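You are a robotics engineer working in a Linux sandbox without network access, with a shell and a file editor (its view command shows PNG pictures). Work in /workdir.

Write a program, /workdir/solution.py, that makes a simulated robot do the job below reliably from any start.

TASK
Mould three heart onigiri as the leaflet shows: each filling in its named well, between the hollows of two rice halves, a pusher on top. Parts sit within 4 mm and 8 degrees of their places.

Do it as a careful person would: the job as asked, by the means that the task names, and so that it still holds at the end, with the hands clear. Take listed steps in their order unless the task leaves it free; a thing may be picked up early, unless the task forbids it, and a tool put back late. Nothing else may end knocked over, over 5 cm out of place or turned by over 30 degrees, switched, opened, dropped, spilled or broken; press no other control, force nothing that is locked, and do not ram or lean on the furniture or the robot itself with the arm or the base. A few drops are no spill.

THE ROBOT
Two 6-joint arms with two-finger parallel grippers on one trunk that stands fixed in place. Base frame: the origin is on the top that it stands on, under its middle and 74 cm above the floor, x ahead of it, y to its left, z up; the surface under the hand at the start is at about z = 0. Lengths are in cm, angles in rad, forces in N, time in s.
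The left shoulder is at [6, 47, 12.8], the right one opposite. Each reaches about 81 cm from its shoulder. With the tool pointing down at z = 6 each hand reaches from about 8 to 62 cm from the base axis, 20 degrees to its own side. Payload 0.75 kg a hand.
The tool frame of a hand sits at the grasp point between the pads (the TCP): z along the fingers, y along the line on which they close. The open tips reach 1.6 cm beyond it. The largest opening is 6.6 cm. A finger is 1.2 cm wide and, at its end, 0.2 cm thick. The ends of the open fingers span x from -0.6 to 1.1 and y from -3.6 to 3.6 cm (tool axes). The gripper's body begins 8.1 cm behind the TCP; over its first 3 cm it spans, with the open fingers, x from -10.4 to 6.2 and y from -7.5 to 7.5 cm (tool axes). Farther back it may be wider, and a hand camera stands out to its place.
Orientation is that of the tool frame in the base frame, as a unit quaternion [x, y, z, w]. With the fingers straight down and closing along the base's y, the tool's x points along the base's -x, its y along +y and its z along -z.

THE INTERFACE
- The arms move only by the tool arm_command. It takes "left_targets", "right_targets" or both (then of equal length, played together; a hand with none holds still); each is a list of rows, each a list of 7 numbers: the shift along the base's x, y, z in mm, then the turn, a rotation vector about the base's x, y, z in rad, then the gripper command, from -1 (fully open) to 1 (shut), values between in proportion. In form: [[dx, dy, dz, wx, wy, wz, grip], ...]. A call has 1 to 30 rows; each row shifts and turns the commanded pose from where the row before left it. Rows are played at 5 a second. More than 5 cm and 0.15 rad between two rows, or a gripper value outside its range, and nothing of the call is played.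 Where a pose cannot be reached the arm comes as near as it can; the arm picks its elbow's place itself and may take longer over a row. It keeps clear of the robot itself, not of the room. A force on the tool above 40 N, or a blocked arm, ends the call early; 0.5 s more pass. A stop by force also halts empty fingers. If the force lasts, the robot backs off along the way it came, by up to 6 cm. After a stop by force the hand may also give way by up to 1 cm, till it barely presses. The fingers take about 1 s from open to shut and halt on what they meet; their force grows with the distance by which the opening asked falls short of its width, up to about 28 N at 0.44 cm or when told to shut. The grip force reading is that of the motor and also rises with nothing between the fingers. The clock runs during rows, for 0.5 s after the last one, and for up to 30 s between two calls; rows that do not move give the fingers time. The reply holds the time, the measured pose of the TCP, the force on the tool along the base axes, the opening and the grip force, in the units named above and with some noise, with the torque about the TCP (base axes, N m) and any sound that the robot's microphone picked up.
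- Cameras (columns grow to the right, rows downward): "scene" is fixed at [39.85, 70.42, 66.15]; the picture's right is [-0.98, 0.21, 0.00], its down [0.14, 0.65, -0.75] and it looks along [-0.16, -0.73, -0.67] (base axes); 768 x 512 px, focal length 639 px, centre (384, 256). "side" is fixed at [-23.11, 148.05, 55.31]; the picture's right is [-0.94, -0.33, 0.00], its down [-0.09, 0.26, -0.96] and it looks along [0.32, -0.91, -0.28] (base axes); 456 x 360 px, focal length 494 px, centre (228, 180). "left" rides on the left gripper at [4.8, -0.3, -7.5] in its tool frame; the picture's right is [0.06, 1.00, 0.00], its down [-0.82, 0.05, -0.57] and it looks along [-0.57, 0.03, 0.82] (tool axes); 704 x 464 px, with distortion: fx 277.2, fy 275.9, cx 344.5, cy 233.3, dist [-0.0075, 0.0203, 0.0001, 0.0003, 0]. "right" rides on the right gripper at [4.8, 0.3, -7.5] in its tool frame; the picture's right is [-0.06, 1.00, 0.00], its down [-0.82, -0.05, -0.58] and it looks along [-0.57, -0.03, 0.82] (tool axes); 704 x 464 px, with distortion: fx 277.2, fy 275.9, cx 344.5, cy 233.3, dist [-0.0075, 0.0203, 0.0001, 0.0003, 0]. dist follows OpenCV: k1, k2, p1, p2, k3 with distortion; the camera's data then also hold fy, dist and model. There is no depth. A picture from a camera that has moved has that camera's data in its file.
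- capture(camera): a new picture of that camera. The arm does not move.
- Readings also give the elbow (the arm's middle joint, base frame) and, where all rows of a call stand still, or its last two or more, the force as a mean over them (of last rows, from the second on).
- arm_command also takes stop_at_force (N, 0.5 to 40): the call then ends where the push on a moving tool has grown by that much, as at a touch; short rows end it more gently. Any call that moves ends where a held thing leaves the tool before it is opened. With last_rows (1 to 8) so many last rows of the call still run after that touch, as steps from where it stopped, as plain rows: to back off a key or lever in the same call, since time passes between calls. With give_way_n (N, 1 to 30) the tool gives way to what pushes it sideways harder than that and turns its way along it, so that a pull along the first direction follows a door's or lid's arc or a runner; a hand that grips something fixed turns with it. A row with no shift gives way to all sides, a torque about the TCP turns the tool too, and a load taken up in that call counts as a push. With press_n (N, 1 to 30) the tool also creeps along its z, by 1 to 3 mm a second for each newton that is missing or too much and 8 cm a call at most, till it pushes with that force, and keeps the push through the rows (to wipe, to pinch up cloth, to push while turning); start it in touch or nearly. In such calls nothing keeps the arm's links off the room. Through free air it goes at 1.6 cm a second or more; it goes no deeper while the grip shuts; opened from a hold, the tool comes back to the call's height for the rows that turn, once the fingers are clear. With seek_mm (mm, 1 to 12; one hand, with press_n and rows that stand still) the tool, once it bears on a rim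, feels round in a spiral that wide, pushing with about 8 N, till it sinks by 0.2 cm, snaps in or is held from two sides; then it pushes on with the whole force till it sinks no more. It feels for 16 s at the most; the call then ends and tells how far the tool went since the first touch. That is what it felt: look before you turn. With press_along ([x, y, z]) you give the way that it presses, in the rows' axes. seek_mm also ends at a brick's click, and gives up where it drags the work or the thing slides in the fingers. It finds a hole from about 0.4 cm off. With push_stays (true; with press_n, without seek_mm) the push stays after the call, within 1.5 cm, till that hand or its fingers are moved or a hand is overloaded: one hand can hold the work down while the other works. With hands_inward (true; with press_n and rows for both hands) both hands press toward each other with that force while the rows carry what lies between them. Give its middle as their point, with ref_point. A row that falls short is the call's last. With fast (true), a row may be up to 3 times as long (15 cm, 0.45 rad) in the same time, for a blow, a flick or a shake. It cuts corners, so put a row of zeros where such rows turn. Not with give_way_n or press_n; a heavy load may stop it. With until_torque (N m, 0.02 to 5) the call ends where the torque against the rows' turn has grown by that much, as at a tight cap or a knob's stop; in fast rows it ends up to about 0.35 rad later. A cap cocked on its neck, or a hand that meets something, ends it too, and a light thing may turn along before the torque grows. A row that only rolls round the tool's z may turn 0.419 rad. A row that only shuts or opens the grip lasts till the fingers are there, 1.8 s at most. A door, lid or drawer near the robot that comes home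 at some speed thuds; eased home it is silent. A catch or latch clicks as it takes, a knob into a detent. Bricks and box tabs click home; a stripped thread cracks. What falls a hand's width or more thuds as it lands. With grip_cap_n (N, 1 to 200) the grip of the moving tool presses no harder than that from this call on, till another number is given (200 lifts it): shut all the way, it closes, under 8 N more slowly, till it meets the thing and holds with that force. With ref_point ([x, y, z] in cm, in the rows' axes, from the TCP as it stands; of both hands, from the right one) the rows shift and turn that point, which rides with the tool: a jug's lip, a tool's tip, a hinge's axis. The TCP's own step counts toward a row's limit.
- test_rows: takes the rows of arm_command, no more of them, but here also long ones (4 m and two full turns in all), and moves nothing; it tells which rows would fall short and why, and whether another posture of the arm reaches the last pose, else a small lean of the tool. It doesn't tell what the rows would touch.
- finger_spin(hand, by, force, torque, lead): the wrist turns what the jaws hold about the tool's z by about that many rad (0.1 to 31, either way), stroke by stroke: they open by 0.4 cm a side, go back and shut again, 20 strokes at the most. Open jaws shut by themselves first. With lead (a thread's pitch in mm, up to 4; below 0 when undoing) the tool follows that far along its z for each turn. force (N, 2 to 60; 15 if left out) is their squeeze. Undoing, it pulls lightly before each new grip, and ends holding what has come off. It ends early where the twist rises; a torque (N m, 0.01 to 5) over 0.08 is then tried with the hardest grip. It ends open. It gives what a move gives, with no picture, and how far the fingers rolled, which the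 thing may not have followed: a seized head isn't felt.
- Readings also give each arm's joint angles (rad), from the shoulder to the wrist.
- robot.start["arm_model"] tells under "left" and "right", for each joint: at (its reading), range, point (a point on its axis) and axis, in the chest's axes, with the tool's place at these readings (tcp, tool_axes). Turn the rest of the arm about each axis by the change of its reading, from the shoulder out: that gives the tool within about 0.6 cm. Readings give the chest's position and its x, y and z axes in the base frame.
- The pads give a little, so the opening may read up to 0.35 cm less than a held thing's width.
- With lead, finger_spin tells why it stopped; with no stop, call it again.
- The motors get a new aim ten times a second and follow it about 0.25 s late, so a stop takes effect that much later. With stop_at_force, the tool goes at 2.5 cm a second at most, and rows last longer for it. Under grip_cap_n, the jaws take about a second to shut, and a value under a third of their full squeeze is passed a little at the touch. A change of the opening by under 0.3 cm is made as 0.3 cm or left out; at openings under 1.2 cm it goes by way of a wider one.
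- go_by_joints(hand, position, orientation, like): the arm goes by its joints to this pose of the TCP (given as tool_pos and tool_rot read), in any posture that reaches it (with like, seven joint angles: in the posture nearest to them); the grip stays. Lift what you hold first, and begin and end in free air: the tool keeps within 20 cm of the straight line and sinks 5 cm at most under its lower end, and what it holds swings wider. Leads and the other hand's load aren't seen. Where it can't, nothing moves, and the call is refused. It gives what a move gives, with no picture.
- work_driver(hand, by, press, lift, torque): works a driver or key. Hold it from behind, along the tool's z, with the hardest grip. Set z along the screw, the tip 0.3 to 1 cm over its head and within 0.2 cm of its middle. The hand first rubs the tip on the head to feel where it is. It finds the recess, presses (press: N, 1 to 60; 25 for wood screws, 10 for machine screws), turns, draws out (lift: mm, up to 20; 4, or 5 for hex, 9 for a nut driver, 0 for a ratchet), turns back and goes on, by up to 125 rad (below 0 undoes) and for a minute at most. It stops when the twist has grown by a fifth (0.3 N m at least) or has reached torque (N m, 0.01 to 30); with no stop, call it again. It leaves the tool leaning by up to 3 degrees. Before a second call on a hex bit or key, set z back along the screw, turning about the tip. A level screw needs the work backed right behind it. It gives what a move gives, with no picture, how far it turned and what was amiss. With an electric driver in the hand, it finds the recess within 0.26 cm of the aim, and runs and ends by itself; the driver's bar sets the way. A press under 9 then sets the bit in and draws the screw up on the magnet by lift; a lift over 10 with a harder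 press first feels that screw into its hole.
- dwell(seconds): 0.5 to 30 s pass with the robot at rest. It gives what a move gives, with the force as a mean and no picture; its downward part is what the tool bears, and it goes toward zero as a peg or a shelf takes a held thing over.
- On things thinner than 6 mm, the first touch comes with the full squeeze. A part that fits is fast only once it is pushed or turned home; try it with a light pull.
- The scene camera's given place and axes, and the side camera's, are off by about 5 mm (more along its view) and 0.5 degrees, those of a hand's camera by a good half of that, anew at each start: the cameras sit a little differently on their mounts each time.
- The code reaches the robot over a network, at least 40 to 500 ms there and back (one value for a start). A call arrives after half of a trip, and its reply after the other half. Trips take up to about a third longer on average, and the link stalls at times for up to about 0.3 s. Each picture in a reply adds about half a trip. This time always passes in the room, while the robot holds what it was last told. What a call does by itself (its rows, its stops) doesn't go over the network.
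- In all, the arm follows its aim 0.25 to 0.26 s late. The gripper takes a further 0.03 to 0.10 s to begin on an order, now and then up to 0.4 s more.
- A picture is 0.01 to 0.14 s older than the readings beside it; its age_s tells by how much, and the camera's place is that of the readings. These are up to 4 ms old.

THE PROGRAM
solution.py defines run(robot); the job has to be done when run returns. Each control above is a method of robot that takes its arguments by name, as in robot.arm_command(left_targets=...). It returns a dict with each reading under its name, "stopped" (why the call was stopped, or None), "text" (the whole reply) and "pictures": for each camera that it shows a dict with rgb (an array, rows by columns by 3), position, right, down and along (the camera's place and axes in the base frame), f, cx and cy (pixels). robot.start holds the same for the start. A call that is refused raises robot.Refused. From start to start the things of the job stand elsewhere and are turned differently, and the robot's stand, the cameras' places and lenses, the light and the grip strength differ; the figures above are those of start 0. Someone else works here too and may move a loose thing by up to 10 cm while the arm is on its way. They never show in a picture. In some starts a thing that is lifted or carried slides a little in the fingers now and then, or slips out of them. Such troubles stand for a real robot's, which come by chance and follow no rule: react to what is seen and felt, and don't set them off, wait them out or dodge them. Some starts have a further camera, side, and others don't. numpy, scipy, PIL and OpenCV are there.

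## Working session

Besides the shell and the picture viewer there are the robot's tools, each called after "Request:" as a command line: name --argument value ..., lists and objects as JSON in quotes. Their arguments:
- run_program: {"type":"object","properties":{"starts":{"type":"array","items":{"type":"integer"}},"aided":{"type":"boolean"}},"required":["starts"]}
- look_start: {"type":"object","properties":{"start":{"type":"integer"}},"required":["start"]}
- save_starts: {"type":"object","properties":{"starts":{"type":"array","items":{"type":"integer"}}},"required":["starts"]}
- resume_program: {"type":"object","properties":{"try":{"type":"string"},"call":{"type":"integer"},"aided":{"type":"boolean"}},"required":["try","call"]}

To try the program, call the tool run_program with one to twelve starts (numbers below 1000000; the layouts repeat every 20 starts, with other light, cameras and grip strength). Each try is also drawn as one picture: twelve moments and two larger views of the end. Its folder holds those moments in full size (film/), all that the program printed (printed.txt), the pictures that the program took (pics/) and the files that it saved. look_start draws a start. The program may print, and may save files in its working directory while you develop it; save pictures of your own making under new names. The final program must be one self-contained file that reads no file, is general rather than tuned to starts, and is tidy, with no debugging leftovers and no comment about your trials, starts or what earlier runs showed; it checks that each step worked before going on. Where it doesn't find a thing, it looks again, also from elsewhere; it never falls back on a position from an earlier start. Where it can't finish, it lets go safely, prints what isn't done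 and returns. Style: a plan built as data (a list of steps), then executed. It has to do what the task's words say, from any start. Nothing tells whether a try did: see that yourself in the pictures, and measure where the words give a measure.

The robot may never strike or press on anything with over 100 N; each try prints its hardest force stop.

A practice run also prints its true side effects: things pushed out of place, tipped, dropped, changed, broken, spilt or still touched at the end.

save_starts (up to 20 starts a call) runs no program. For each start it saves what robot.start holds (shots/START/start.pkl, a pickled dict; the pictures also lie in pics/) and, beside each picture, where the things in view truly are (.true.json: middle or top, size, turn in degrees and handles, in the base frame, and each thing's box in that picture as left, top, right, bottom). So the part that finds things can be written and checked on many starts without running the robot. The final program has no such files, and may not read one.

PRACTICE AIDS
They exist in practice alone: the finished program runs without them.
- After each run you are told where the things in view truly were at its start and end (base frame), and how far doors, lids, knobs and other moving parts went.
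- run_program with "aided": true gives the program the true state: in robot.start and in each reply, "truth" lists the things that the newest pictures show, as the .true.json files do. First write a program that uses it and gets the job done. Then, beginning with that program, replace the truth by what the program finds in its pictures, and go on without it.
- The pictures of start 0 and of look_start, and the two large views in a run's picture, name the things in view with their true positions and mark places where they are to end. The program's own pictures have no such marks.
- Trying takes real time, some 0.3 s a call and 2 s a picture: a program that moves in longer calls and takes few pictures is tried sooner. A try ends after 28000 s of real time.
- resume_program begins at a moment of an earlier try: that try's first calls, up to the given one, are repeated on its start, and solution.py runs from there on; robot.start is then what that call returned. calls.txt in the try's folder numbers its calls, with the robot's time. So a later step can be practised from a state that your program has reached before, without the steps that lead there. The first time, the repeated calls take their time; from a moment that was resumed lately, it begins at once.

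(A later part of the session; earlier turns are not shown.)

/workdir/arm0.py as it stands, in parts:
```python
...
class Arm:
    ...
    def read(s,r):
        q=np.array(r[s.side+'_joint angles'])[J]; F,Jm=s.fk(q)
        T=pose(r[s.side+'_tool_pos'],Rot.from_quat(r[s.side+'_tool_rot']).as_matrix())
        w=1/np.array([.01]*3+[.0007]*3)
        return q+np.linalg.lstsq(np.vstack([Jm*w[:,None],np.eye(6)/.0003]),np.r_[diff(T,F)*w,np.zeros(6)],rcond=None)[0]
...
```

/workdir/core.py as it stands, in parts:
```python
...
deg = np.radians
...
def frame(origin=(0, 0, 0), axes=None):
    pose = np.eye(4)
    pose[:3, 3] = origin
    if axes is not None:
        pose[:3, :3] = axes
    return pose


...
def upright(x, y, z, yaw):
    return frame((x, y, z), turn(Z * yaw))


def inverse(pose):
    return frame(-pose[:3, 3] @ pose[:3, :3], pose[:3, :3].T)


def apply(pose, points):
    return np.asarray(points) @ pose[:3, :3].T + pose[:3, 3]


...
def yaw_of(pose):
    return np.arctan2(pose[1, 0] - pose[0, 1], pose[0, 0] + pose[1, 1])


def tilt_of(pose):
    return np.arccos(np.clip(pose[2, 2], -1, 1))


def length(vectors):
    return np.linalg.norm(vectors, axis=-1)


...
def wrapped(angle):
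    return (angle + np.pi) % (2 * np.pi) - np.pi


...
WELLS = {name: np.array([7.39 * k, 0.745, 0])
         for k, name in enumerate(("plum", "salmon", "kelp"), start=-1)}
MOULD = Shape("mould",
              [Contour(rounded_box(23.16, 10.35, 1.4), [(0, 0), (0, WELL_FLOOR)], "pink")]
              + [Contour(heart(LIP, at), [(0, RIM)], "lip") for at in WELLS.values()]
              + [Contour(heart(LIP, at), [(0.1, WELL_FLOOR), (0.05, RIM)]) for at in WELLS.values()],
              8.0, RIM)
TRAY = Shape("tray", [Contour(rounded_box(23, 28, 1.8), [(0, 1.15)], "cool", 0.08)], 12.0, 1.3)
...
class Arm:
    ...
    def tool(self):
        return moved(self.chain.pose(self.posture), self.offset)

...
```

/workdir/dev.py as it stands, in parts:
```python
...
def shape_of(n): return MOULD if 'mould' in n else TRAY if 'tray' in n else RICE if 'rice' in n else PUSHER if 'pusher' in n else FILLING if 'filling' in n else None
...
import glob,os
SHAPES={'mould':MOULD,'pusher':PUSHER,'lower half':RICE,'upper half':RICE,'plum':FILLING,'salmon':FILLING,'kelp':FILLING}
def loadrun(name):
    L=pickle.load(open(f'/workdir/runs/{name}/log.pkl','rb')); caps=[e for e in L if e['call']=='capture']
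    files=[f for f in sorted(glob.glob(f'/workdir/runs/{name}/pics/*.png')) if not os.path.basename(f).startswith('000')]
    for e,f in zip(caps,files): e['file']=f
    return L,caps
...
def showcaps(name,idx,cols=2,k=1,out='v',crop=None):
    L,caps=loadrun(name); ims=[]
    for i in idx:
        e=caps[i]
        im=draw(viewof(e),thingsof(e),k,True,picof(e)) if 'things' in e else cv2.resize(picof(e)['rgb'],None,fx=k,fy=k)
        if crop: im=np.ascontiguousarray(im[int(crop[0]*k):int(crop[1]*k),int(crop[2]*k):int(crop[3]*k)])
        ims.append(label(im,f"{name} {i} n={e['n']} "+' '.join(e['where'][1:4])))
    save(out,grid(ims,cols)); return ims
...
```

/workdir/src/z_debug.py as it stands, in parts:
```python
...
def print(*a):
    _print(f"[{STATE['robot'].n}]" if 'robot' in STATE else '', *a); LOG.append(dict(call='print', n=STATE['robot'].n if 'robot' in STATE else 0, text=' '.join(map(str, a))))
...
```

```bash
cd /workdir && python3 - <<'EOF'
s=open('dev.py').read()
s=s.replace("""SHAPES={'mould':MOULD,""","""SHAPES={'tray':TRAY,'mould':MOULD,""")
s+='''
def true_pose(t):
    flip=t['tilt']>90
    return upright(*t['centre'][:2],t['centre'][2]-t['size'][2]/2,deg(t['yaw']-180*flip))
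def held_report(name,lo=0,hi=10**9,only=None):
    L,caps=loadrun(name)
    for i,e in enumerate(caps):
        if not lo<=e['n']<=hi or 'things' not in e: continue
        H=[d for d in e['things'] if d['held']]
        if not H or only and H[0]['kind']!=only: continue
        H=H[0]; T=[t for t in e['r']['truth'] if 'foot_top_z' in t]
        c=apply(H['pose'],Z*SHAPES[H['name']].height/2)
        M=[d for d in e['things'] if d['name']=='mould'][0]; TM=[t for t in T if 'mould' in t['name']]
        cand=[t for t in T if shape_of(t['name']) is SHAPES[H['name']]]
        if not cand: print(i,e['n'],H['name'],'not in truth'); continue
        t=min(cand,key=lambda t:length(np.array(t['centre'])-c))
        atm='sight_mould' in e['where'] and TM
        if atm:
            est=apply(inverse(M['pose']),c); tr=apply(inverse(true_pose(TM[0])),t['centre']); err=apply(frame(axes=(inverse(e['tool'])@M['pose'])[:3,:3]),tr-est)
            w=min(WELLS.values(),key=lambda w:length((w-tr)[:2]))
            print(i,e['n'],H['name'][:6],'true',tr-w,'true-est',tr-est,'in tool',err,'tilt',t['tilt'],'est tilt %.0f'%np.degrees(tilt_of(H['pose'])),'sup %.2f w %.2f'%(e['held_support'],e['opening']),'msup %.2f'%M['support'])
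        else: print(i,e['n'],H['name'][:6],e['where'][2],'dz %.2f'%(t['centre'][2]-c[2]),'tilt',t['tilt'],'sup %.2f w %.2f'%(e['held_support'],e['opening']))
'''
open('dev.py','w').write(s)
EOF
python3 -c "
from dev import *
held_report('006_start0')"
```

```text
9 25 lower  perform dz 0.03 tilt 0 sup 1.00 w 4.67
10 27 lower  true [-0.31  0.03 10.25] true-est [-0.1  -0.09 -0.04] in tool [-0.   -0.13  0.04] tilt 1 est tilt 1 sup 0.73 w 4.67 msup 0.87
11 29 lower  true [ 0.07 -0.1   7.45] true-est [-0.03 -0.   -0.16] in tool [ 0.01 -0.03  0.16] tilt 1 est tilt 1 sup 0.78 w 4.67 msup 0.83
12 33 lower  true [0.01 0.03 5.85] true-est [-0.07  0.11 -0.24] in tool [0.1  0.02 0.25] tilt 1 est tilt 1 sup 0.80 w 4.67 msup 0.79
13 36 lower  true [0.01 0.03 6.05] true-est [-0.04  0.08 -0.24] in tool [0.06 0.03 0.24] tilt 1 est tilt 0 sup 0.80 w 4.67 msup 0.76
14 39 lower  true [0.01 0.03 4.95] true-est [ 0.01  0.01 -0.13] in tool [-0.01  0.01  0.13] tilt 1 est tilt 1 sup 0.90 w 4.67 msup 0.70
21 55 lower  perform dz 0.04 tilt 0 sup 1.00 w 4.67
22 57 lower  true [ 0.01 -0.43  9.95] true-est [-0.09  0.03  0.06] in tool [-0.07  0.05 -0.07] tilt 1 est tilt 1 sup 1.00 w 4.67 msup 0.84
23 59 lower  true [-0.17 -0.04  7.55] true-est [-0.04 -0.    0.02] in tool [-0.02  0.03 -0.03] tilt 1 est tilt 0 sup 1.00 w 4.67 msup 0.84
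24 61 lower  true [-0.08 -0.08  6.45] true-est [-0.04 -0.06  0.02] in tool [ 0.02  0.07 -0.02] tilt 1 est tilt 0 sup 0.98 w 4.67 msup 0.80
25 63 lower  true [-0.14  0.05  5.35] true-est [-0.09  0.03 -0.09] in tool [-0.09  0.04  0.08] tilt 3 est tilt 0 sup 0.88 w 4.67 msup 0.75
33 84 lower  perform dz 0.01 tilt 1 sup 0.96 w 4.65
34 88 lower  true [-0.21  0.26 10.45] true-est [-0.31  0.03 -0.08] in tool [-0.21 -0.25 -0.  ] tilt 1 est tilt 3 sup 0.80 w 4.65 msup 0.83
35 90 lower  true [-0.19  0.04  7.55] true-est [-0.24  0.03 -0.09] in tool [-0.16 -0.2   0.02] tilt 1 est tilt 0 sup 0.76 w 4.65 msup 0.88
36 94 lower  true [-0.32 -0.02  6.05] true-est [-0.07 -0.04 -0.04] in tool [-0.09 -0.03  0.01] tilt 1 est tilt 0 sup 0.80 w 4.65 msup 0.82
37 98 lower  true [ 0.09 -0.06  6.65] true-est [-0.07  0.11 -0.02] in tool [ 0.02 -0.13  0.03] tilt 1 est tilt 1 sup 0.82 w 4.65 msup 0.89
38 100 lower  true [ 0.   -0.03  6.25] true-est [-0.05  0.06 -0.08] in tool [-0.03 -0.08  0.08] tilt 1 est tilt 0 sup 0.84 w 4.65 msup 0.85
39 104 lower  true [-0.13 -0.09  5.05] true-est [-0.04 -0.04 -0.03] in tool [-0.06  0.   -0.  ] tilt 1 est tilt 0 sup 0.96 w 4.65 msup 0.75
50 133 plum perform dz -0.02 tilt 1 sup 1.00 w 1.68
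51 135 plum true [ 0.26  1.   10.25] true-est [ 0.06 -0.   -0.05] in tool [-0.06  0.01  0.03] tilt 1 est tilt 2 sup 0.85 w 1.66 msup 0.76
52 137 plum true [-0.18  0.09  7.05] true-est [-0.02 -0.05 -0.09] in tool [-0.01 -0.05  0.09] tilt 2 est tilt 0 sup 0.65 w 1.66 msup 0.75
53 140 plum true [-0.06 -0.16  6.25] true-est [ 0.02 -0.05 -0.09] in tool [-0.05 -0.04  0.08] tilt 2 est tilt 0 sup 0.55 w 1.66 msup 0.72
54 144 plum true [ 0.07 -0.1   6.15] true-est [ 0.01 -0.05 -0.04] in tool [-0.03 -0.04  0.03] tilt 2 est tilt 0 sup 0.60 w 1.66 msup 0.72
55 150 plum true [0.17 0.18 3.95] true-est [-0.08  0.1   0.1 ] in tool [ 0.12  0.07 -0.08] tilt 2 est tilt 3 sup 0.90 w 1.66 msup 0.76
56 152 plum true [-0.18  0.09  4.25] true-est [-0.08  0.04  0.1 ] in tool [ 0.11  0.01 -0.07] tilt 2 est tilt 0 sup 0.95 w 1.66 msup 0.76
64 176 salmon perform dz 0.26 tilt 1 sup 1.00 w 1.68
65 178 salmon true [ 0.14 -0.37 10.65] true-est [0.27 0.3  0.52] in tool [ 0.38 -0.03 -0.54] tilt 7 est tilt 1 sup 1.00 w 1.68 msup 0.86
66 180 salmon true [0.53 0.13 7.85] true-est [0.26 0.32 0.54] in tool [ 0.38 -0.03 -0.56] tilt 7 est tilt 0 sup 1.00 w 1.68 msup 0.79
67 182 salmon true [0.38 0.29 6.75] true-est [ 0.07  0.07 -0.13] in tool [ 0.11 -0.    0.13] tilt 7 est tilt 4 sup 0.85 w 1.68 msup 0.65
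68 184 salmon true [0.12 0.17 6.15] true-est [ 0.17  0.15 -0.13] in tool [0.22 0.01 0.14] tilt 2 est tilt 0 sup 0.65 w 1.68 msup 0.58
69 188 salmon true [0.21 0.13 4.55] true-est [ 0.17  0.13 -0.19] in tool [0.21 0.03 0.2 ] tilt 3 est tilt 1 sup 1.00 w 1.68 msup 0.63
76 205 kelp perform dz -0.00 tilt 1 sup 1.00 w 1.73
77 207 kelp true [-0.05 -0.76 10.35] true-est [-0.03  0.13  0.01] in tool [-0.13  0.03 -0.04] tilt 1 est tilt 1 sup 0.45 w 1.73 msup 0.84
78 209 kelp true [0.03 0.06 7.35] true-est [-0.01  0.23  0.4 ] in tool [-0.12  0.   -0.45] tilt 1 est tilt 17 sup 0.55 w 1.73 msup 0.88
79 213 kelp true [0.08 0.47 6.95] true-est [-0.01  0.34  0.34] in tool [-0.1   0.02 -0.47] tilt 18 est tilt 1 sup 0.55 w 1.73 msup 0.85
80 217 kelp true [-0.05  0.41  6.55] true-est [-0.01  0.15 -0.27] in tool [-0.27  0.    0.15] tilt 18 est tilt 12 sup 0.75 w 1.73 msup 0.84
81 221 kelp true [0.03 0.06 6.05] true-est [ 0.04  0.17 -0.22] in tool [-0.24 -0.04  0.15] tilt 5 est tilt 1 sup 0.55 w 1.73 msup 0.89
82 227 kelp true [0.1  0.25 3.95] true-est [ 0.01  0.18 -0.24] in tool [-0.26 -0.01  0.16] tilt 6 est tilt 1 sup 0.60 w 1.73 msup 0.83
89 244 upper  perform dz 0.01 tilt 179 sup 1.00 w 4.67
90 246 upper  true [-0.96  1.44 10.05] true-est [ 0.25 -1.05  1.43] in tool [-1.02 -0.55 -1.36] tilt 179 est tilt 8 sup 0.82 w 4.67 msup 0.66
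91 248 upper  true [ 0.39 -0.97  8.85] true-est [ 0.35 -1.01  0.76] in tool [-0.89 -0.42 -0.87] tilt 171 est tilt 2 sup 0.84 w 4.67 msup 0.60
92 252 upper  true [ 0.3  -0.93  6.95] true-est [ 0.25 -0.76  0.58] in tool [-0.66 -0.36 -0.65] tilt 172 est tilt 1 sup 0.88 w 4.67 msup 0.64
93 256 upper  true [ 0.24 -0.8   6.85] true-est [ 0.2  -0.56  0.43] in tool [-0.49 -0.23 -0.49] tilt 172 est tilt 2 sup 0.86 w 4.67 msup 0.69
94 258 upper  true [ 0.27 -0.71  6.85] true-est [ 0.18 -0.41  0.35] in tool [-0.37 -0.14 -0.4 ] tilt 173 est tilt 2 sup 0.84 w 4.67 msup 0.79
95 262 upper  true [ 0.21 -0.58  5.45] true-est [-0.   -0.26  0.41] in tool [-0.15 -0.18 -0.43] tilt 161 est tilt 1 sup 0.80 w 4.67 msup 0.70
96 265 upper  true [ 0.09 -0.32  5.55] true-est [ 0.02 -0.21  0.37] in tool [-0.13 -0.13 -0.38] tilt 161 est tilt 1 sup 0.78 w 4.67 msup 0.68
103 281 upper  perform dz -0.02 tilt 180 sup 1.00 w 4.67
104 283 upper  true [ 0.08 -0.24  9.95] true-est [-0.02 -0.01  0.06] in tool [ 0.01  0.02 -0.06] tilt 179 est tilt 2 sup 0.98 w 4.67 msup 0.88
105 285 upper  true [-0.26 -0.01  7.45] true-est [-0.03  0.    0.01] in tool [-0.02  0.02 -0.01] tilt 180 est tilt 0 sup 1.00 w 4.67 msup 0.88
106 289 upper  true [-0.1   0.14  6.05] true-est [-0.03  0.04  0.04] in tool [-0.04 -0.   -0.05] tilt 180 est tilt 0 sup 0.94 w 4.67 msup 0.85
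107 293 upper  true [ 0.02 -0.11  6.35] true-est [-0.03 -0.02 -0.05] in tool [-0.02  0.04  0.05] tilt 175 est tilt 1 sup 1.00 w 4.67 msup 0.87
108 297 upper  true [-0.01  0.11  5.35] true-est [ 0.    0.05 -0.01] in tool [-0.04 -0.04 -0.  ] tilt 175 est tilt 0 sup 0.98 w 4.67 msup 0.81
116 319 upper  perform dz -0.03 tilt 179 sup 0.94 w 4.67
117 322 upper  true [-0.02  0.51  9.95] true-est [-0.08  0.09  0.1 ] in tool [ 0.06 -0.12 -0.07] tilt 176 est tilt 4 sup 0.88 w 4.67 msup 0.89
118 324 upper  true [-0.15  0.13  7.45] true-est [-0.09  0.09  0.01] in tool [ 0.01 -0.13 -0.01] tilt 179 est tilt 0 sup 0.83 w 4.67 msup 0.88
119 328 upper  true [-0.03 -0.12  6.45] true-est [-0.09  0.14  0.02] in tool [ 0.04 -0.16 -0.  ] tilt 179 est tilt 1 sup 0.83 w 4.67 msup 0.85
120 332 upper  true [-0.09  0.    6.35] true-est [-0.11  0.07  0.02] in tool [-0.01 -0.13 -0.03] tilt 179 est tilt 0 sup 0.88 w 4.67 msup 0.86
121 335 upper  true [-0.13 -0.09  5.35] true-est [-0.1   0.01  0.09] in tool [-0.01 -0.08 -0.11] tilt 179 est tilt 0 sup 1.00 w 4.67 msup 0.68
130 362 pusher perform dz 0.05 tilt 1 sup 1.00 w 2.23
131 364 pusher true [ 0.91 -0.41 10.55] true-est [ 0.01  0.04 -0.19] in tool [-0.05  0.04  0.18] tilt 1 est tilt 1 sup 0.82 w 2.23 msup 0.74
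132 366 pusher true [0.14 0.09 8.15] true-est [-0.01  0.02 -0.13] in tool [-0.02  0.02  0.13] tilt 0 est tilt 0 sup 0.88 w 2.23 msup 0.69
133 370 pusher true [ 0.07 -0.1   6.95] true-est [-0.04  0.06 -0.14] in tool [0.01 0.05 0.14] tilt 1 est tilt 1 sup 1.00 w 2.23 msup 0.67
134 374 pusher true [-0.05  0.15  7.05] true-est [ 0.01  0.03 -0.17] in tool [-0.04  0.03  0.16] tilt 0 est tilt 0 sup 1.00 w 2.23 msup 0.66
135 378 pusher true [-0.09  0.06  7.15] true-est [ 0.05  0.09 -0.19] in tool [-0.08  0.09  0.17] tilt 0 est tilt 0 sup 1.00 w 2.23 msup 0.70
136 381 pusher true [0.01 0.03 5.95] true-est [-0.02  0.03 -0.2 ] in tool [-0.03  0.02  0.2 ] tilt 1 est tilt 0 sup 1.00 w 2.23 msup 0.68
143 401 pusher perform dz -0.05 tilt 1 sup 1.00 w 2.28
144 403 pusher true [ 0.34 -0.98 10.45] true-est [0.23 0.17 0.89] in tool [ 0.39  0.06 -0.85] tilt 6 est tilt 36 sup 0.62 w 2.28 msup 0.87
145 405 pusher true [0.56 1.07 9.95] true-est [0.53 0.54 0.3 ] in tool [ 0.53  0.04 -0.61] tilt 34 est tilt 5 sup 0.49 w 2.28 msup 0.69
146 409 pusher true [0.33 0.73 7.55] true-est [0.51 0.57 0.48] in tool [ 0.44 -0.01 -0.79] tilt 36 est tilt 2 sup 0.62 w 2.28 msup 0.52
147 413 pusher true [0.57 0.54 7.95] true-est [ 0.03  0.02 -0.09] in tool [0.07 0.01 0.06] tilt 36 est tilt 35 sup 0.76 w 2.28 msup 0.58
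148 417 pusher true [-0.01  0.11  7.15] true-est [ 0.01  0.01 -0.14] in tool [ 0.   -0.    0.14] tilt 3 est tilt 4 sup 0.89 w 2.28 msup 0.80
149 421 pusher true [-0.04  0.02  5.95] true-est [ 0.03 -0.04 -0.16] in tool [-0.02  0.05  0.16] tilt 1 est tilt 1 sup 1.00 w 2.28 msup 0.78
157 444 pusher perform dz 0.08 tilt 1 sup 1.00 w 2.28
158 446 pusher true [ 0.2  -0.95 10.25] true-est [-0.13  0.03 -0.14] in tool [-0.15  0.    0.12] tilt 0 est tilt 2 sup 0.97 w 2.16 msup 0.73
159 448 pusher true [-0.18  0.35  9.05] true-est [-0.06  0.04 -0.2 ] in tool [-0.1  -0.02  0.19] tilt 2 est tilt 0 sup 1.00 w 2.16 msup 0.88
160 452 pusher true [0.03 0.06 7.05] true-est [-0.01  0.02 -0.18] in tool [-0.03 -0.01  0.18] tilt 2 est tilt 0 sup 1.00 w 2.16 msup 0.83
161 455 pusher true [ 0.   -0.03  5.95] true-est [ 0.1  -0.05 -0.06] in tool [0.1  0.03 0.07] tilt 1 est tilt 1 sup 1.00 w 2.16 msup 0.87
162 459 pusher true [ 0.19 -0.1   6.05] true-est [ 0.08 -0.05  0.  ] in tool [0.09 0.03 0.01] tilt 1 est tilt 0 sup 1.00 w 2.16 msup 0.77
```

```bash
cd /workdir && python3 -c "
from dev import *
a=showcaps('006_start0',[64,65,67,76,77,78,143,144,146,157,158,161],cols=4,k=2,crop=(70,300,235,465))
"
```

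```text
(no output)
```

View /workdir/tmp/v.png

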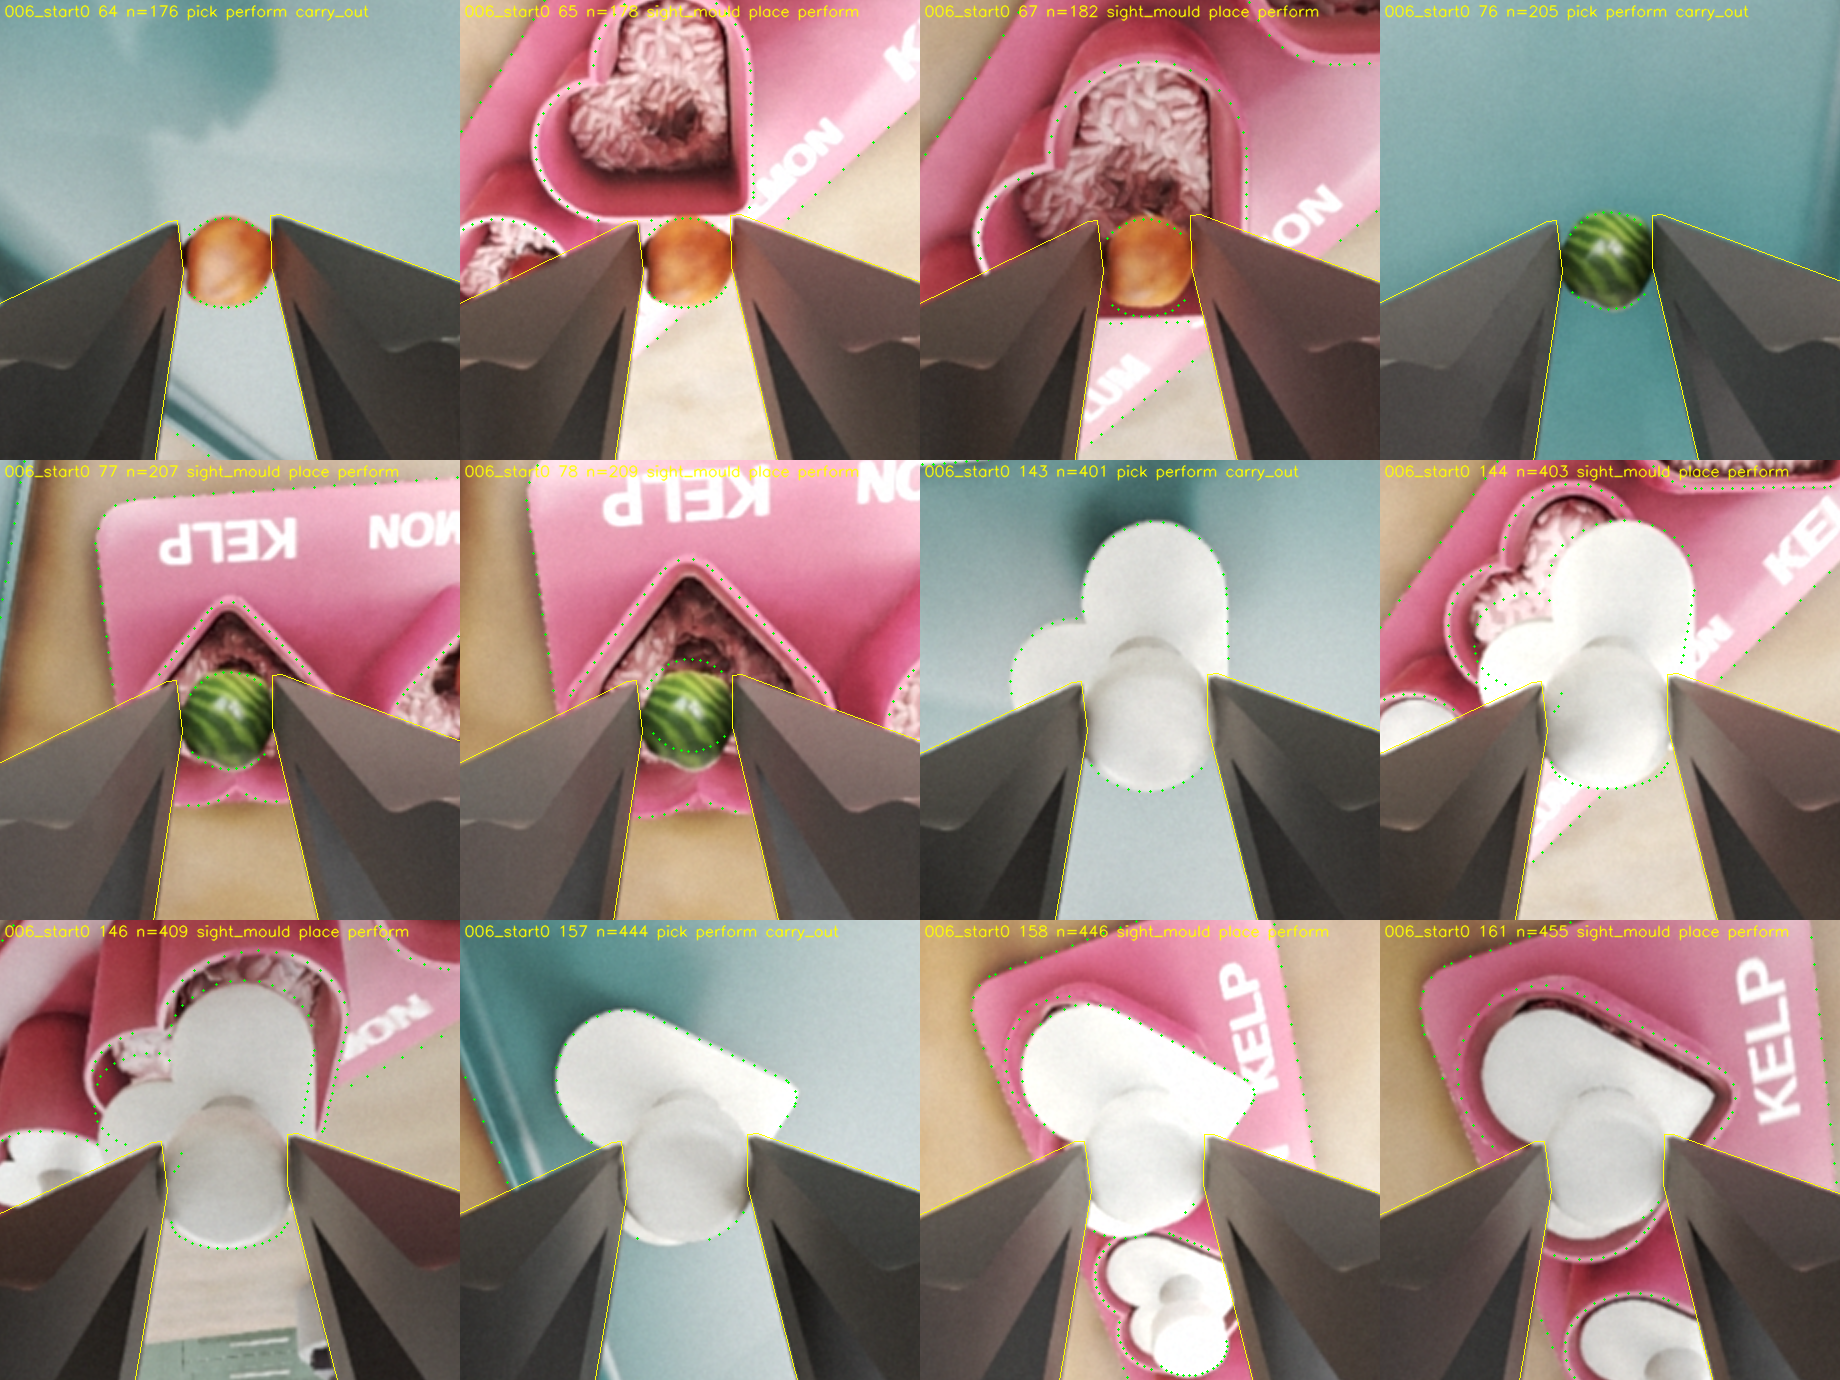

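```bash
cd /workdir && cat > tmp/slides.py <<'EOF'
from dev import *
import sys
for name in sys.argv[1:]:
    L,caps=loadrun(name); first=None; print(name)
    for i,e in enumerate(caps):
        H=[d for d in e.get('things',[]) if d['held']]
        if not H: first=None; continue
        H=H[0]
        if first is None:
            first=e['before']['things']; first=inverse(e['before']['tool'])@[d for d in caps[i-1]['things'] if d['kind']==H['kind'] and length(d['pose'][:3,3]-caps[i-1]['tool'][:3,3])<4][0]['pose']
            first=inverse(caps[i-1]['tool'])@e['before']['tool']@first; w0=caps[i-1]['opening']; print('  ',i,e['n'],H['name'],'w',w0,end=': '); y0=None
            T=[t for t in caps[i-1]['r']['truth'] if 'foot_top_z' in t]; P=caps[i-1]['tool']@first
            t=min(T,key=lambda t:length(np.array(t['centre'])-P[:3,3])); y0=wrapped(yaw_of(true_pose(t))-yaw_of(P))
        T=[t for t in e['r']['truth'] if 'foot_top_z' in t]; TM=[t for t in T if 'mould' in t['name']]
        if 'sight_mould' not in e['where'] or not TM: continue
        M=[d for d in e['things'] if d['name']=='mould'][0]; back=true_pose(TM[0])@inverse(M['pose']); tool=back@e['tool']
        P=tool@first; c=apply(P,Z*SHAPES[H['name']].height/2)
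        cand=[t for t in T if shape_of(t['name']) is SHAPES[H['name']]]
        if not cand: continue
        t=min(cand,key=lambda t:length(np.array(t['centre'])-c)); d=(np.array(t['centre'])-c)@tool[:3,:3]
        tl=t['tilt'] if t['tilt']<90 else 180-t['tilt']
        print('(%+.2f %+.2f %+.2f y%+.0f t%d/%.0f w%.2f)'%(*d,np.degrees(wrapped(yaw_of(true_pose(t))-yaw_of(P))),tl,np.degrees(tilt_of(P)),e['opening']),end=' ') if (first is not None and (caps[i-1]['where'][2]!='sight_mould' or 'sight_mould' not in caps[i+1]['where'] or not any(d['held'] for d in caps[i+1]['things']))) else None
        if not any(d['held'] for d in caps[i+1].get('things',[])): print()
EOF
python3 tmp/slides.py 006_start0 006_start1 006_start2 006_start4 006_start8 006_start16 2>&1 | cut -c1-250
```

```text
006_start0
   9 25 lower half w 4.67: (-0.00 -0.13 +0.04 y+0 t1/1 w4.67) (+0.01 -0.03 +0.16 y+0 t1/1 w4.67) (+0.10 +0.02 +0.25 y+0 t1/1 w4.67) (+0.06 +0.03 +0.24 y-0 t1/0 w4.67) (-0.01 +0.01 +0.13 y-0 t1/1 w4.67) 
   21 55 lower half w 4.67: (-0.07 +0.05 -0.07 y+0 t1/1 w4.67) (-0.02 +0.03 -0.03 y+0 t1/0 w4.67) (+0.02 +0.07 -0.02 y-0 t1/0 w4.67) (-0.09 +0.04 +0.08 y+0 t3/0 w4.67) 
   33 84 lower half w 4.65: (-0.21 -0.25 -0.00 y+1 t1/3 w4.65) (-0.16 -0.20 +0.02 y-0 t1/0 w4.65) (-0.09 -0.03 +0.01 y+0 t1/0 w4.65) (+0.02 -0.13 +0.03 y+0 t1/1 w4.65) (-0.03 -0.08 +0.08 y+0 t1/0 w4.65) (-0.06 +0.00 -0.00 y-0 t1/0 w4.65) 
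   50 133 plum w 1.68: (-0.06 +0.01 +0.03 y-8 t1/2 w1.66) (-0.01 -0.05 +0.09 y-8 t2/0 w1.66) (-0.05 -0.04 +0.08 y-8 t2/0 w1.66) (-0.03 -0.04 +0.03 y-8 t2/0 w1.66) (-0.03 +0.05 +0.10 y-9 t2/0 w1.66) (-0.04 -0.00 +0.10 y-8 t2/3 w1.66) 
   64 176 salmon w 1.68: (+0.15 -0.03 -0.24 y-1 t7/8 w1.68) (+0.15 -0.04 -0.27 y-2 t7/8 w1.68) (+0.13 +0.01 -0.24 y-2 t7/8 w1.68) (+0.24 +0.03 -0.23 y-1 t2/3 w1.68) (+0.22 +0.04 -0.16 y-1 t3/3 w1.68) 
   76 205 kelp w 1.73: (-0.13 +0.03 -0.04 y-5 t1/1 w1.73) (-0.06 +0.02 +0.04 y-5 t1/1 w1.73) (-0.04 +0.04 +0.02 y-5 t18/18 w1.73) (-0.06 +0.02 -0.01 y-5 t18/18 w1.73) (-0.02 -0.02 -0.01 y-5 t5/5 w1.73) (-0.05 +0.01 +0.00 y-5 t6/6 w1.73) 
   89 244 upper half w 4.67: (-1.02 -0.55 -1.36 y+0 t1/8 w4.67) (-0.89 -0.42 -0.87 y+1 t9/2 w4.67) (-0.66 -0.36 -0.65 y+1 t8/1 w4.67) (-0.49 -0.23 -0.49 y-0 t8/2 w4.67) (-0.37 -0.14 -0.40 y+0 t7/2 w4.67) (-0.30 -0.15 -0.31 y+1 t19/1 w4.67) (-0.28 -0.
   103 281 upper half w 4.67: (+0.01 +0.02 -0.06 y+0 t1/2 w4.67) (-0.02 +0.02 -0.01 y+0 t0/0 w4.67) (-0.04 -0.00 -0.05 y+1 t0/0 w4.67) (-0.02 +0.04 +0.05 y-0 t5/1 w4.67) (-0.04 -0.04 -0.00 y-0 t5/0 w4.67) 
   116 319 upper half w 4.67: (+0.06 -0.12 -0.07 y-0 t4/4 w4.67) (+0.01 -0.13 -0.01 y+0 t1/0 w4.67) (+0.04 -0.16 -0.00 y+1 t1/1 w4.67) (-0.01 -0.13 -0.03 y+0 t1/0 w4.67) (-0.01 -0.08 -0.11 y-0 t1/0 w4.67) 
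Traceback (most recent call last):
  File "/workdir/tmp/slides.py", line 10, in <module>
    first=e['before']['things']; first=inverse(e['before']['tool'])@[d for d in caps[i-1]['things'] if d['kind']==H['kind'] and length(d['pose'][:3,3]-caps[i-1]['tool'][:3,3])<4][0]['pose']
                                                                    ~~~~~~~~~~~~~~~~~~~~~~~~~~~~~~~~~~~~~~~~~~~~~~~~~~~~~~~~~~~~~~~~~~~~~~~~~~~~~~~~~~~~~~~~~~~~~~~~~~~~~~~~~~~~~~^^^
IndexError: list index out of range
```

```bash
cd /workdir && python3 - <<'EOF'
s=open('tmp/slides.py').read()
s=s.replace("[d for d in caps[i-1]['things'] if d['kind']==H['kind'] and length(d['pose'][:3,3]-caps[i-1]['tool'][:3,3])<4][0]['pose']","min([d for d in caps[i-1]['things'] if d['kind']==H['kind']],key=lambda d:length(d['pose'][:3,3]-caps[i-1]['tool'][:3,3]))['pose']")
s=s.replace("caps[i-1]['where'][2]!='sight_mould' or 'sight_mould' not in caps[i+1]['where'] or ","'sight_mould' not in caps[i-1]['where'] or 'sight_mould' not in caps[i-2]['where'] or ")
open('tmp/slides.py','w').write(s)
EOF
python3 tmp/slides.py 006_start0 006_start1 006_start2 006_start4 006_start8 006_start16 2>&1 | cut -c1-190 | tail -n +9
```

```text
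   103 281 upper half w 4.67: (+0.01 +0.02 -0.06 y+0 t1/2 w4.67) (-0.02 +0.02 -0.01 y+0 t0/0 w4.67) (-0.04 -0.04 -0.00 y-0 t5/0 w4.67) 
   116 319 upper half w 4.67: (+0.06 -0.12 -0.07 y-0 t4/4 w4.67) (+0.01 -0.13 -0.01 y+0 t1/0 w4.67) (-0.01 -0.08 -0.11 y-0 t1/0 w4.67) 
   130 362 pusher w 2.23: (-0.05 +0.04 +0.18 y+0 t1/1 w2.23) (-0.02 +0.02 +0.13 y+1 t0/0 w2.23) (-0.03 +0.02 +0.20 y+0 t1/0 w2.23) 
   143 401 pusher w 2.28: (-0.09 +0.06 +0.21 y-0 t6/2 w2.28) (+0.05 +0.04 +0.45 y-4 t34/33 w2.28) (-0.07 +0.04 +0.24 y+2 t1/1 w2.28) 
   157 444 pusher w 2.28: (-0.08 +0.01 +0.50 y-2 t0/1 w2.16) (-0.02 -0.01 +0.57 y-3 t2/3 w2.16) (+0.01 +0.02 +0.51 y-2 t1/2 w2.16) 
006_start1
   9 27 lower half w 4.64: (+0.00 -0.01 +0.05 y+1 t1/1 w4.64) (+0.04 +0.05 +0.06 y+1 t1/0 w4.64) (+0.07 +0.06 +0.15 y-0 t1/0 w4.64) 
   24 70 lower half w 4.64: (-0.02 +0.00 -0.05 y+1 t1/1 w4.64) (+0.04 -0.05 +0.06 y+1 t1/1 w4.64) (+0.04 +0.00 -0.04 y+1 t0/0 w4.64) 
   40 119 lower half w 4.64: (-0.03 -0.02 +0.12 y-0 t2/2 w4.64) (-0.02 -0.09 +0.08 y-0 t0/1 w4.64) (+0.00 -0.04 +0.07 y+0 t2/1 w4.64) 
   56 165 plum w 1.64: (-0.14 -0.17 -0.09 y+3 t1/1 w1.64) (-0.16 -0.23 -0.06 y+2 t2/0 w1.64) (-0.16 -0.19 -0.04 y+3 t2/0 w1.64) 
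   68 197 salmon w 1.72: (+0.04 -0.07 -0.20 y+4 t2/1 w1.72) (+0.02 -0.05 -0.13 y+4 t1/1 w1.72) (+0.01 -0.01 -0.09 y+4 t2/0 w1.72) 
   80 231 kelp w 1.68: (+0.05 -0.18 +0.04 y+4 t1/1 w1.68) (-0.06 -0.18 +0.05 y+4 t0/0 w1.68) (+0.00 -0.12 +0.10 y+4 t1/0 w1.68) 
006_start2
   7 21 lower half w 4.64: (+0.07 -0.09 +0.06 y+0 t0/1 w4.64) (+0.11 -0.04 +0.11 y-0 t1/0 w4.64) (+0.04 -0.07 +0.08 y-0 t1/0 w4.64) 
   20 55 lower half w 4.64: (-0.04 +0.09 +0.02 y-0 t1/1 w4.64) (-0.06 -0.03 +0.02 y+0 t1/1 w4.64) (-0.10 +0.02 -0.08 y+0 t0/0 w4.64) 
   33 93 lower half w 4.64: (-0.02 -0.09 -0.11 y-1 t3/2 w4.64) (-0.06 -0.12 -0.13 y-1 t0/0 w4.64) (+0.04 -0.01 +0.00 y-1 t1/0 w4.64) 
   52 145 plum w 1.63: (-0.09 -0.08 -0.02 y-4 t2/3 w1.63) (-0.12 +0.02 +0.06 y-4 t2/0 w1.63) (-0.10 +0.01 +0.00 y-4 t2/0 w1.63) 
   65 184 salmon w 1.63: (+0.17 +0.10 -0.34 y-0 t1/0 w1.63) (+0.24 +0.12 -0.28 y-0 t1/0 w1.63) (+0.27 +0.11 -0.29 y-0 t1/0 w1.63) 
   77 219 kelp w 1.71: (+0.03 -0.07 +0.04 y-3 t1/1 w1.71) (-0.01 -0.07 +0.02 y-3 t0/0 w1.71) (-0.03 -0.12 -0.03 y-3 t1/1 w1.71) 
   89 251 upper half w 4.64: (-0.99 -0.46 -1.20 y+0 t1/8 w4.64) (-0.66 -0.20 -0.60 y-0 t9/3 w4.64) (-0.24 -0.09 -0.21 y-0 t6/0 w4.64) 
   103 291 upper half w 4.64: (+0.14 +0.14 +0.05 y-0 t3/2 w4.64) (+0.13 +0.03 +0.04 y-1 t1/2 w4.64) (+0.02 +0.08 +0.06 y-0 t1/2 w4.64) 
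   117 332 upper half w 4.64: (+0.08 -0.00 +0.02 y+1 t2/4 w4.64) (+0.01 -0.05 +0.03 y+1 t2/3 w4.64) (+0.13 +0.01 +0.09 y+0 t3/2 w4.64) 
   129 364 pusher w 2.28: (-0.10 -0.03 +0.15 y+1 t2/1 w2.28) (-0.12 +0.03 +0.16 y+0 t1/1 w2.28) (-0.12 +0.07 +0.21 y-2 t5/1 w2.28) 
   142 403 pusher w 2.24: (-0.04 +0.04 +0.09 y-0 t2/2 w2.24) (-0.12 +0.03 +0.12 y-0 t0/1 w2.24) (-0.07 -0.00 +0.09 y-0 t0/0 w2.24) 
   154 438 pusher w 2.24: (+0.02 -0.02 +0.00 y+1 t1/1 w2.24) (+0.06 +0.05 +0.08 y+1 t1/1 w2.24) (-0.00 -0.02 +0.07 y+1 t0/0 w2.24) 
006_start4
   12 33 lower half w 4.67: (-1.34 +0.29 -0.59 y-0 t2/7 w4.65) (-1.08 +0.23 -0.59 y-1 t7/1 w4.65) (-0.68 +0.07 -1.08 y+1 t22/3 w4.79) 
   27 77 lower half w 4.62: (-0.10 -0.05 -0.02 y-1 t2/2 w4.62) (+0.02 -0.09 +0.10 y-1 t0/0 w4.62) (+0.05 -0.07 +0.01 y-1 t1/0 w4.62) 
   40 116 lower half w 4.62: (-0.03 +0.06 +0.03 y-1 t2/2 w4.62) (+0.02 +0.04 +0.12 y-1 t0/1 w4.62) (-0.01 +0.16 +0.14 y-1 t1/1 w4.62) 
   56 158 plum w 1.65: (-0.42 -0.22 +0.05 y+1 t5/3 w1.65) (-0.32 -0.21 +0.01 y+1 t11/9 w1.65)    69 201 plum w 1.67: (-0.34 -0.21 -0.03 y+1 t4/3 w1.67) (-0.35 -0.22 +0.07 y+1 t3/0 w1.67) (-0
006_start8
   17 48 lower half w 4.62: (+0.05 +0.11 +0.14 y-1 t5/1 w4.60) (+0.01 +0.12 +0.07 y-2 t4/2 w4.60) (+0.03 +0.02 +0.17 y-1 t5/0 w4.60) 
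   29 78 lower half w 4.6: (-0.02 +0.01 -0.10 y-1 t0/0 w4.60) (+0.01 +0.07 -0.02 y-1 t0/0 w4.60) (+0.01 -0.01 -0.09 y-2 t1/1 w4.60) 
   45 124 lower half w 4.67: (-0.01 -0.00 +0.02 y-1 t1/1 w4.67) (+0.02 +0.00 +0.07 y+0 t1/1 w4.67) (-0.03 -0.06 +0.06 y+0 t1/0 w4.67) 
   59 159 plum w 1.66: (-0.09 -0.20 -0.06 y-11 t2/2 w1.66) (-0.11 -0.16 -0.06 y-10 t1/0 w1.66) (-0.05 -0.17 +0.00 y-10 t1/0 w1.66) 
   72 198 salmon w 1.68: (+0.19 +0.16 -0.26 y-5 t1/1 w1.68) (+0.28 +0.14 -0.24 y-5 t1/0 w1.68) (+0.21 +0.07 -0.17 y-5 t1/0 w1.68) 
   84 231 kelp w 1.63: (-0.29 +0.03 -0.10 y-3 t3/3 w1.63) (-0.36 +0.13 -0.09 y-2 t2/1 w1.63) (-0.03 -0.10 +0.08 y-2 t14/14 w1.63) 
   98 274 upper half w 4.62: (+0.05 +0.09 +0.01 y-0 t3/0 w4.62) (-0.01 +0.03 +0.05 y-1 t3/0 w4.62) (+0.05 +0.05 +0.01 y-0 t3/0 w4.62) 
   111 310 upper half w 4.62:    118 333 upper half w 4.62: (+0.01 +0.18 -0.00 y-1 t2/0 w4.62) (+0.01 +0.17 +0.07 y-0 t2/0 w4.62) (-0.05 +0.10 +0.04 y+0 t2/0 w4.62) 
   132 372 upper half w 4.67: (+0.08 +0.02 +0.08 y+0 t1/1 w4.67) (+0.15 +0.02 +0.06 y+1 t2/1 w4.67) (+0.05 +0.08 +0.06 y-0 t1/1 w4.67) 
   144 408 pusher w 2.25: (-0.18 -0.05 -0.01 y+0 t1/1 w2.25) (-0.07 +0.08 +0.30 y+1 t0/0 w2.19) (-0.04 +0.02 +0.27 y+1 t0/0 w2.19) 
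   158 450 pusher w 2.25: (-0.03 -0.05 +0.03 y+1 t0/1 w2.25) (+0.01 +0.03 +0.11 y+1 t1/1 w2.25) (-0.00 +0.04 +0.09 y+1 t0/0 w2.25) 
   169 477 pusher w 2.28: (-0.04 -0.07 +0.10 y+3 t3/1 w2.28) (+0.02 -0.15 +0.19 y+3 t4/0 w2.28) (+0.03 -0.08 -0.12 y+4 t0/6 w2.28) 
006_start16
   9 29 lower half w 4.62: (-0.04 -0.05 +0.05 y-0 t0/1 w4.62) (+0.02 -0.00 +0.05 y-1 t0/0 w4.62) (+0.10 -0.03 -0.05 y+0 t18/0 w4.64) 
   22 68 lower half w 4.62: (-0.07 -0.04 -0.05 y-0 t0/0 w4.62) (-0.01 -0.04 -0.11 y-1 t1/0 w4.62) (-0.02 -0.08 -0.14 y-0 t1/0 w4.62) 
   37 112 lower half w 4.64: (-0.06 -0.06 -0.08 y-1 t1/1 w4.64) (-0.05 -0.04 -0.10 y-1 t0/0 w4.64) (-0.02 +0.00 -0.10 y-1 t2/1 w4.64) 
   53 159 plum w 1.67: (+0.00 -0.01 +0.07 y-1 t1/3 w1.67) (+0.01 -0.04 +0.03 y-1 t2/1 w1.67) (-0.01 -0.02 +0.09 y-1 t2/0 w1.67) 
   66 197 salmon w 1.65: (+0.09 +0.06 -0.23 y+2 t0/1 w1.65) (+0.18 +0.04 -0.23 y+2 t1/0 w1.65) (+0.20 -0.03 -0.29 y+3 t1/1 w1.65) 
   79 237 kelp w 1.72: (-0.07 +0.02 +0.01 y-0 t0/1 w1.72) (-0.07 -0.00 -0.03 y-0 t25/25 w1.72)    89 267 kelp w 1.67: (+0.05 -0.00 -0.39 y+0 t51/1 w1.67) (+0.10 +0.02 -0.35 y-0 t75/23 w1.67)
   129 388 upper half w 4.69: (-0.06 +0.03 -0.04 y+0 t1/1 w4.69) (-0.02 +0.03 -0.05 y-0 t1/0 w4.69) (+0.04 -0.02 -0.03 y+1 t0/0 w4.69) 
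   140 414 upper half w 4.62: (+0.01 -0.02 +0.01 y+1 t1/1 w4.62) (+0.02 -0.04 -0.05 y+1 t0/1 w4.62) (-0.02 -0.01 -0.09 y+1 t1/0 w4.62) 
   154 456 upper half w 4.66: (-0.07 -0.06 -0.03 y+0 t1/1 w4.66) (-0.13 -0.11 -0.06 y+1 t1/1 w4.66) (-0.09 -0.05 -0.12 y+1 t1/0 w4.66) 
   168 499 pusher w 2.29: (-0.01 +0.09 +0.08 y+0 t1/1 w2.29) (+0.01 +0.05 +0.10 y-0 t0/0 w2.29) (-0.03 +0.06 +0.15 y+0 t0/0 w2.29) 
   181 537 pusher w 2.24: (-0.06 -0.06 +0.10 y-1 t1/2 w2.24) (-0.04 +0.01 +0.15 y-1 t1/0 w2.24) (+0.01 +0.01 +0.04 y-1 t0/1 w2.27) 
   195 575 pusher w 2.29: (-0.13 -0.05 -0.02 y+0 t1/0 w2.29) (-0.10 -0.02 +0.04 y+1 t0/0 w2.29) (-0.12 +0.01 +0.03 y-0 t0/0 w2.29) 
```

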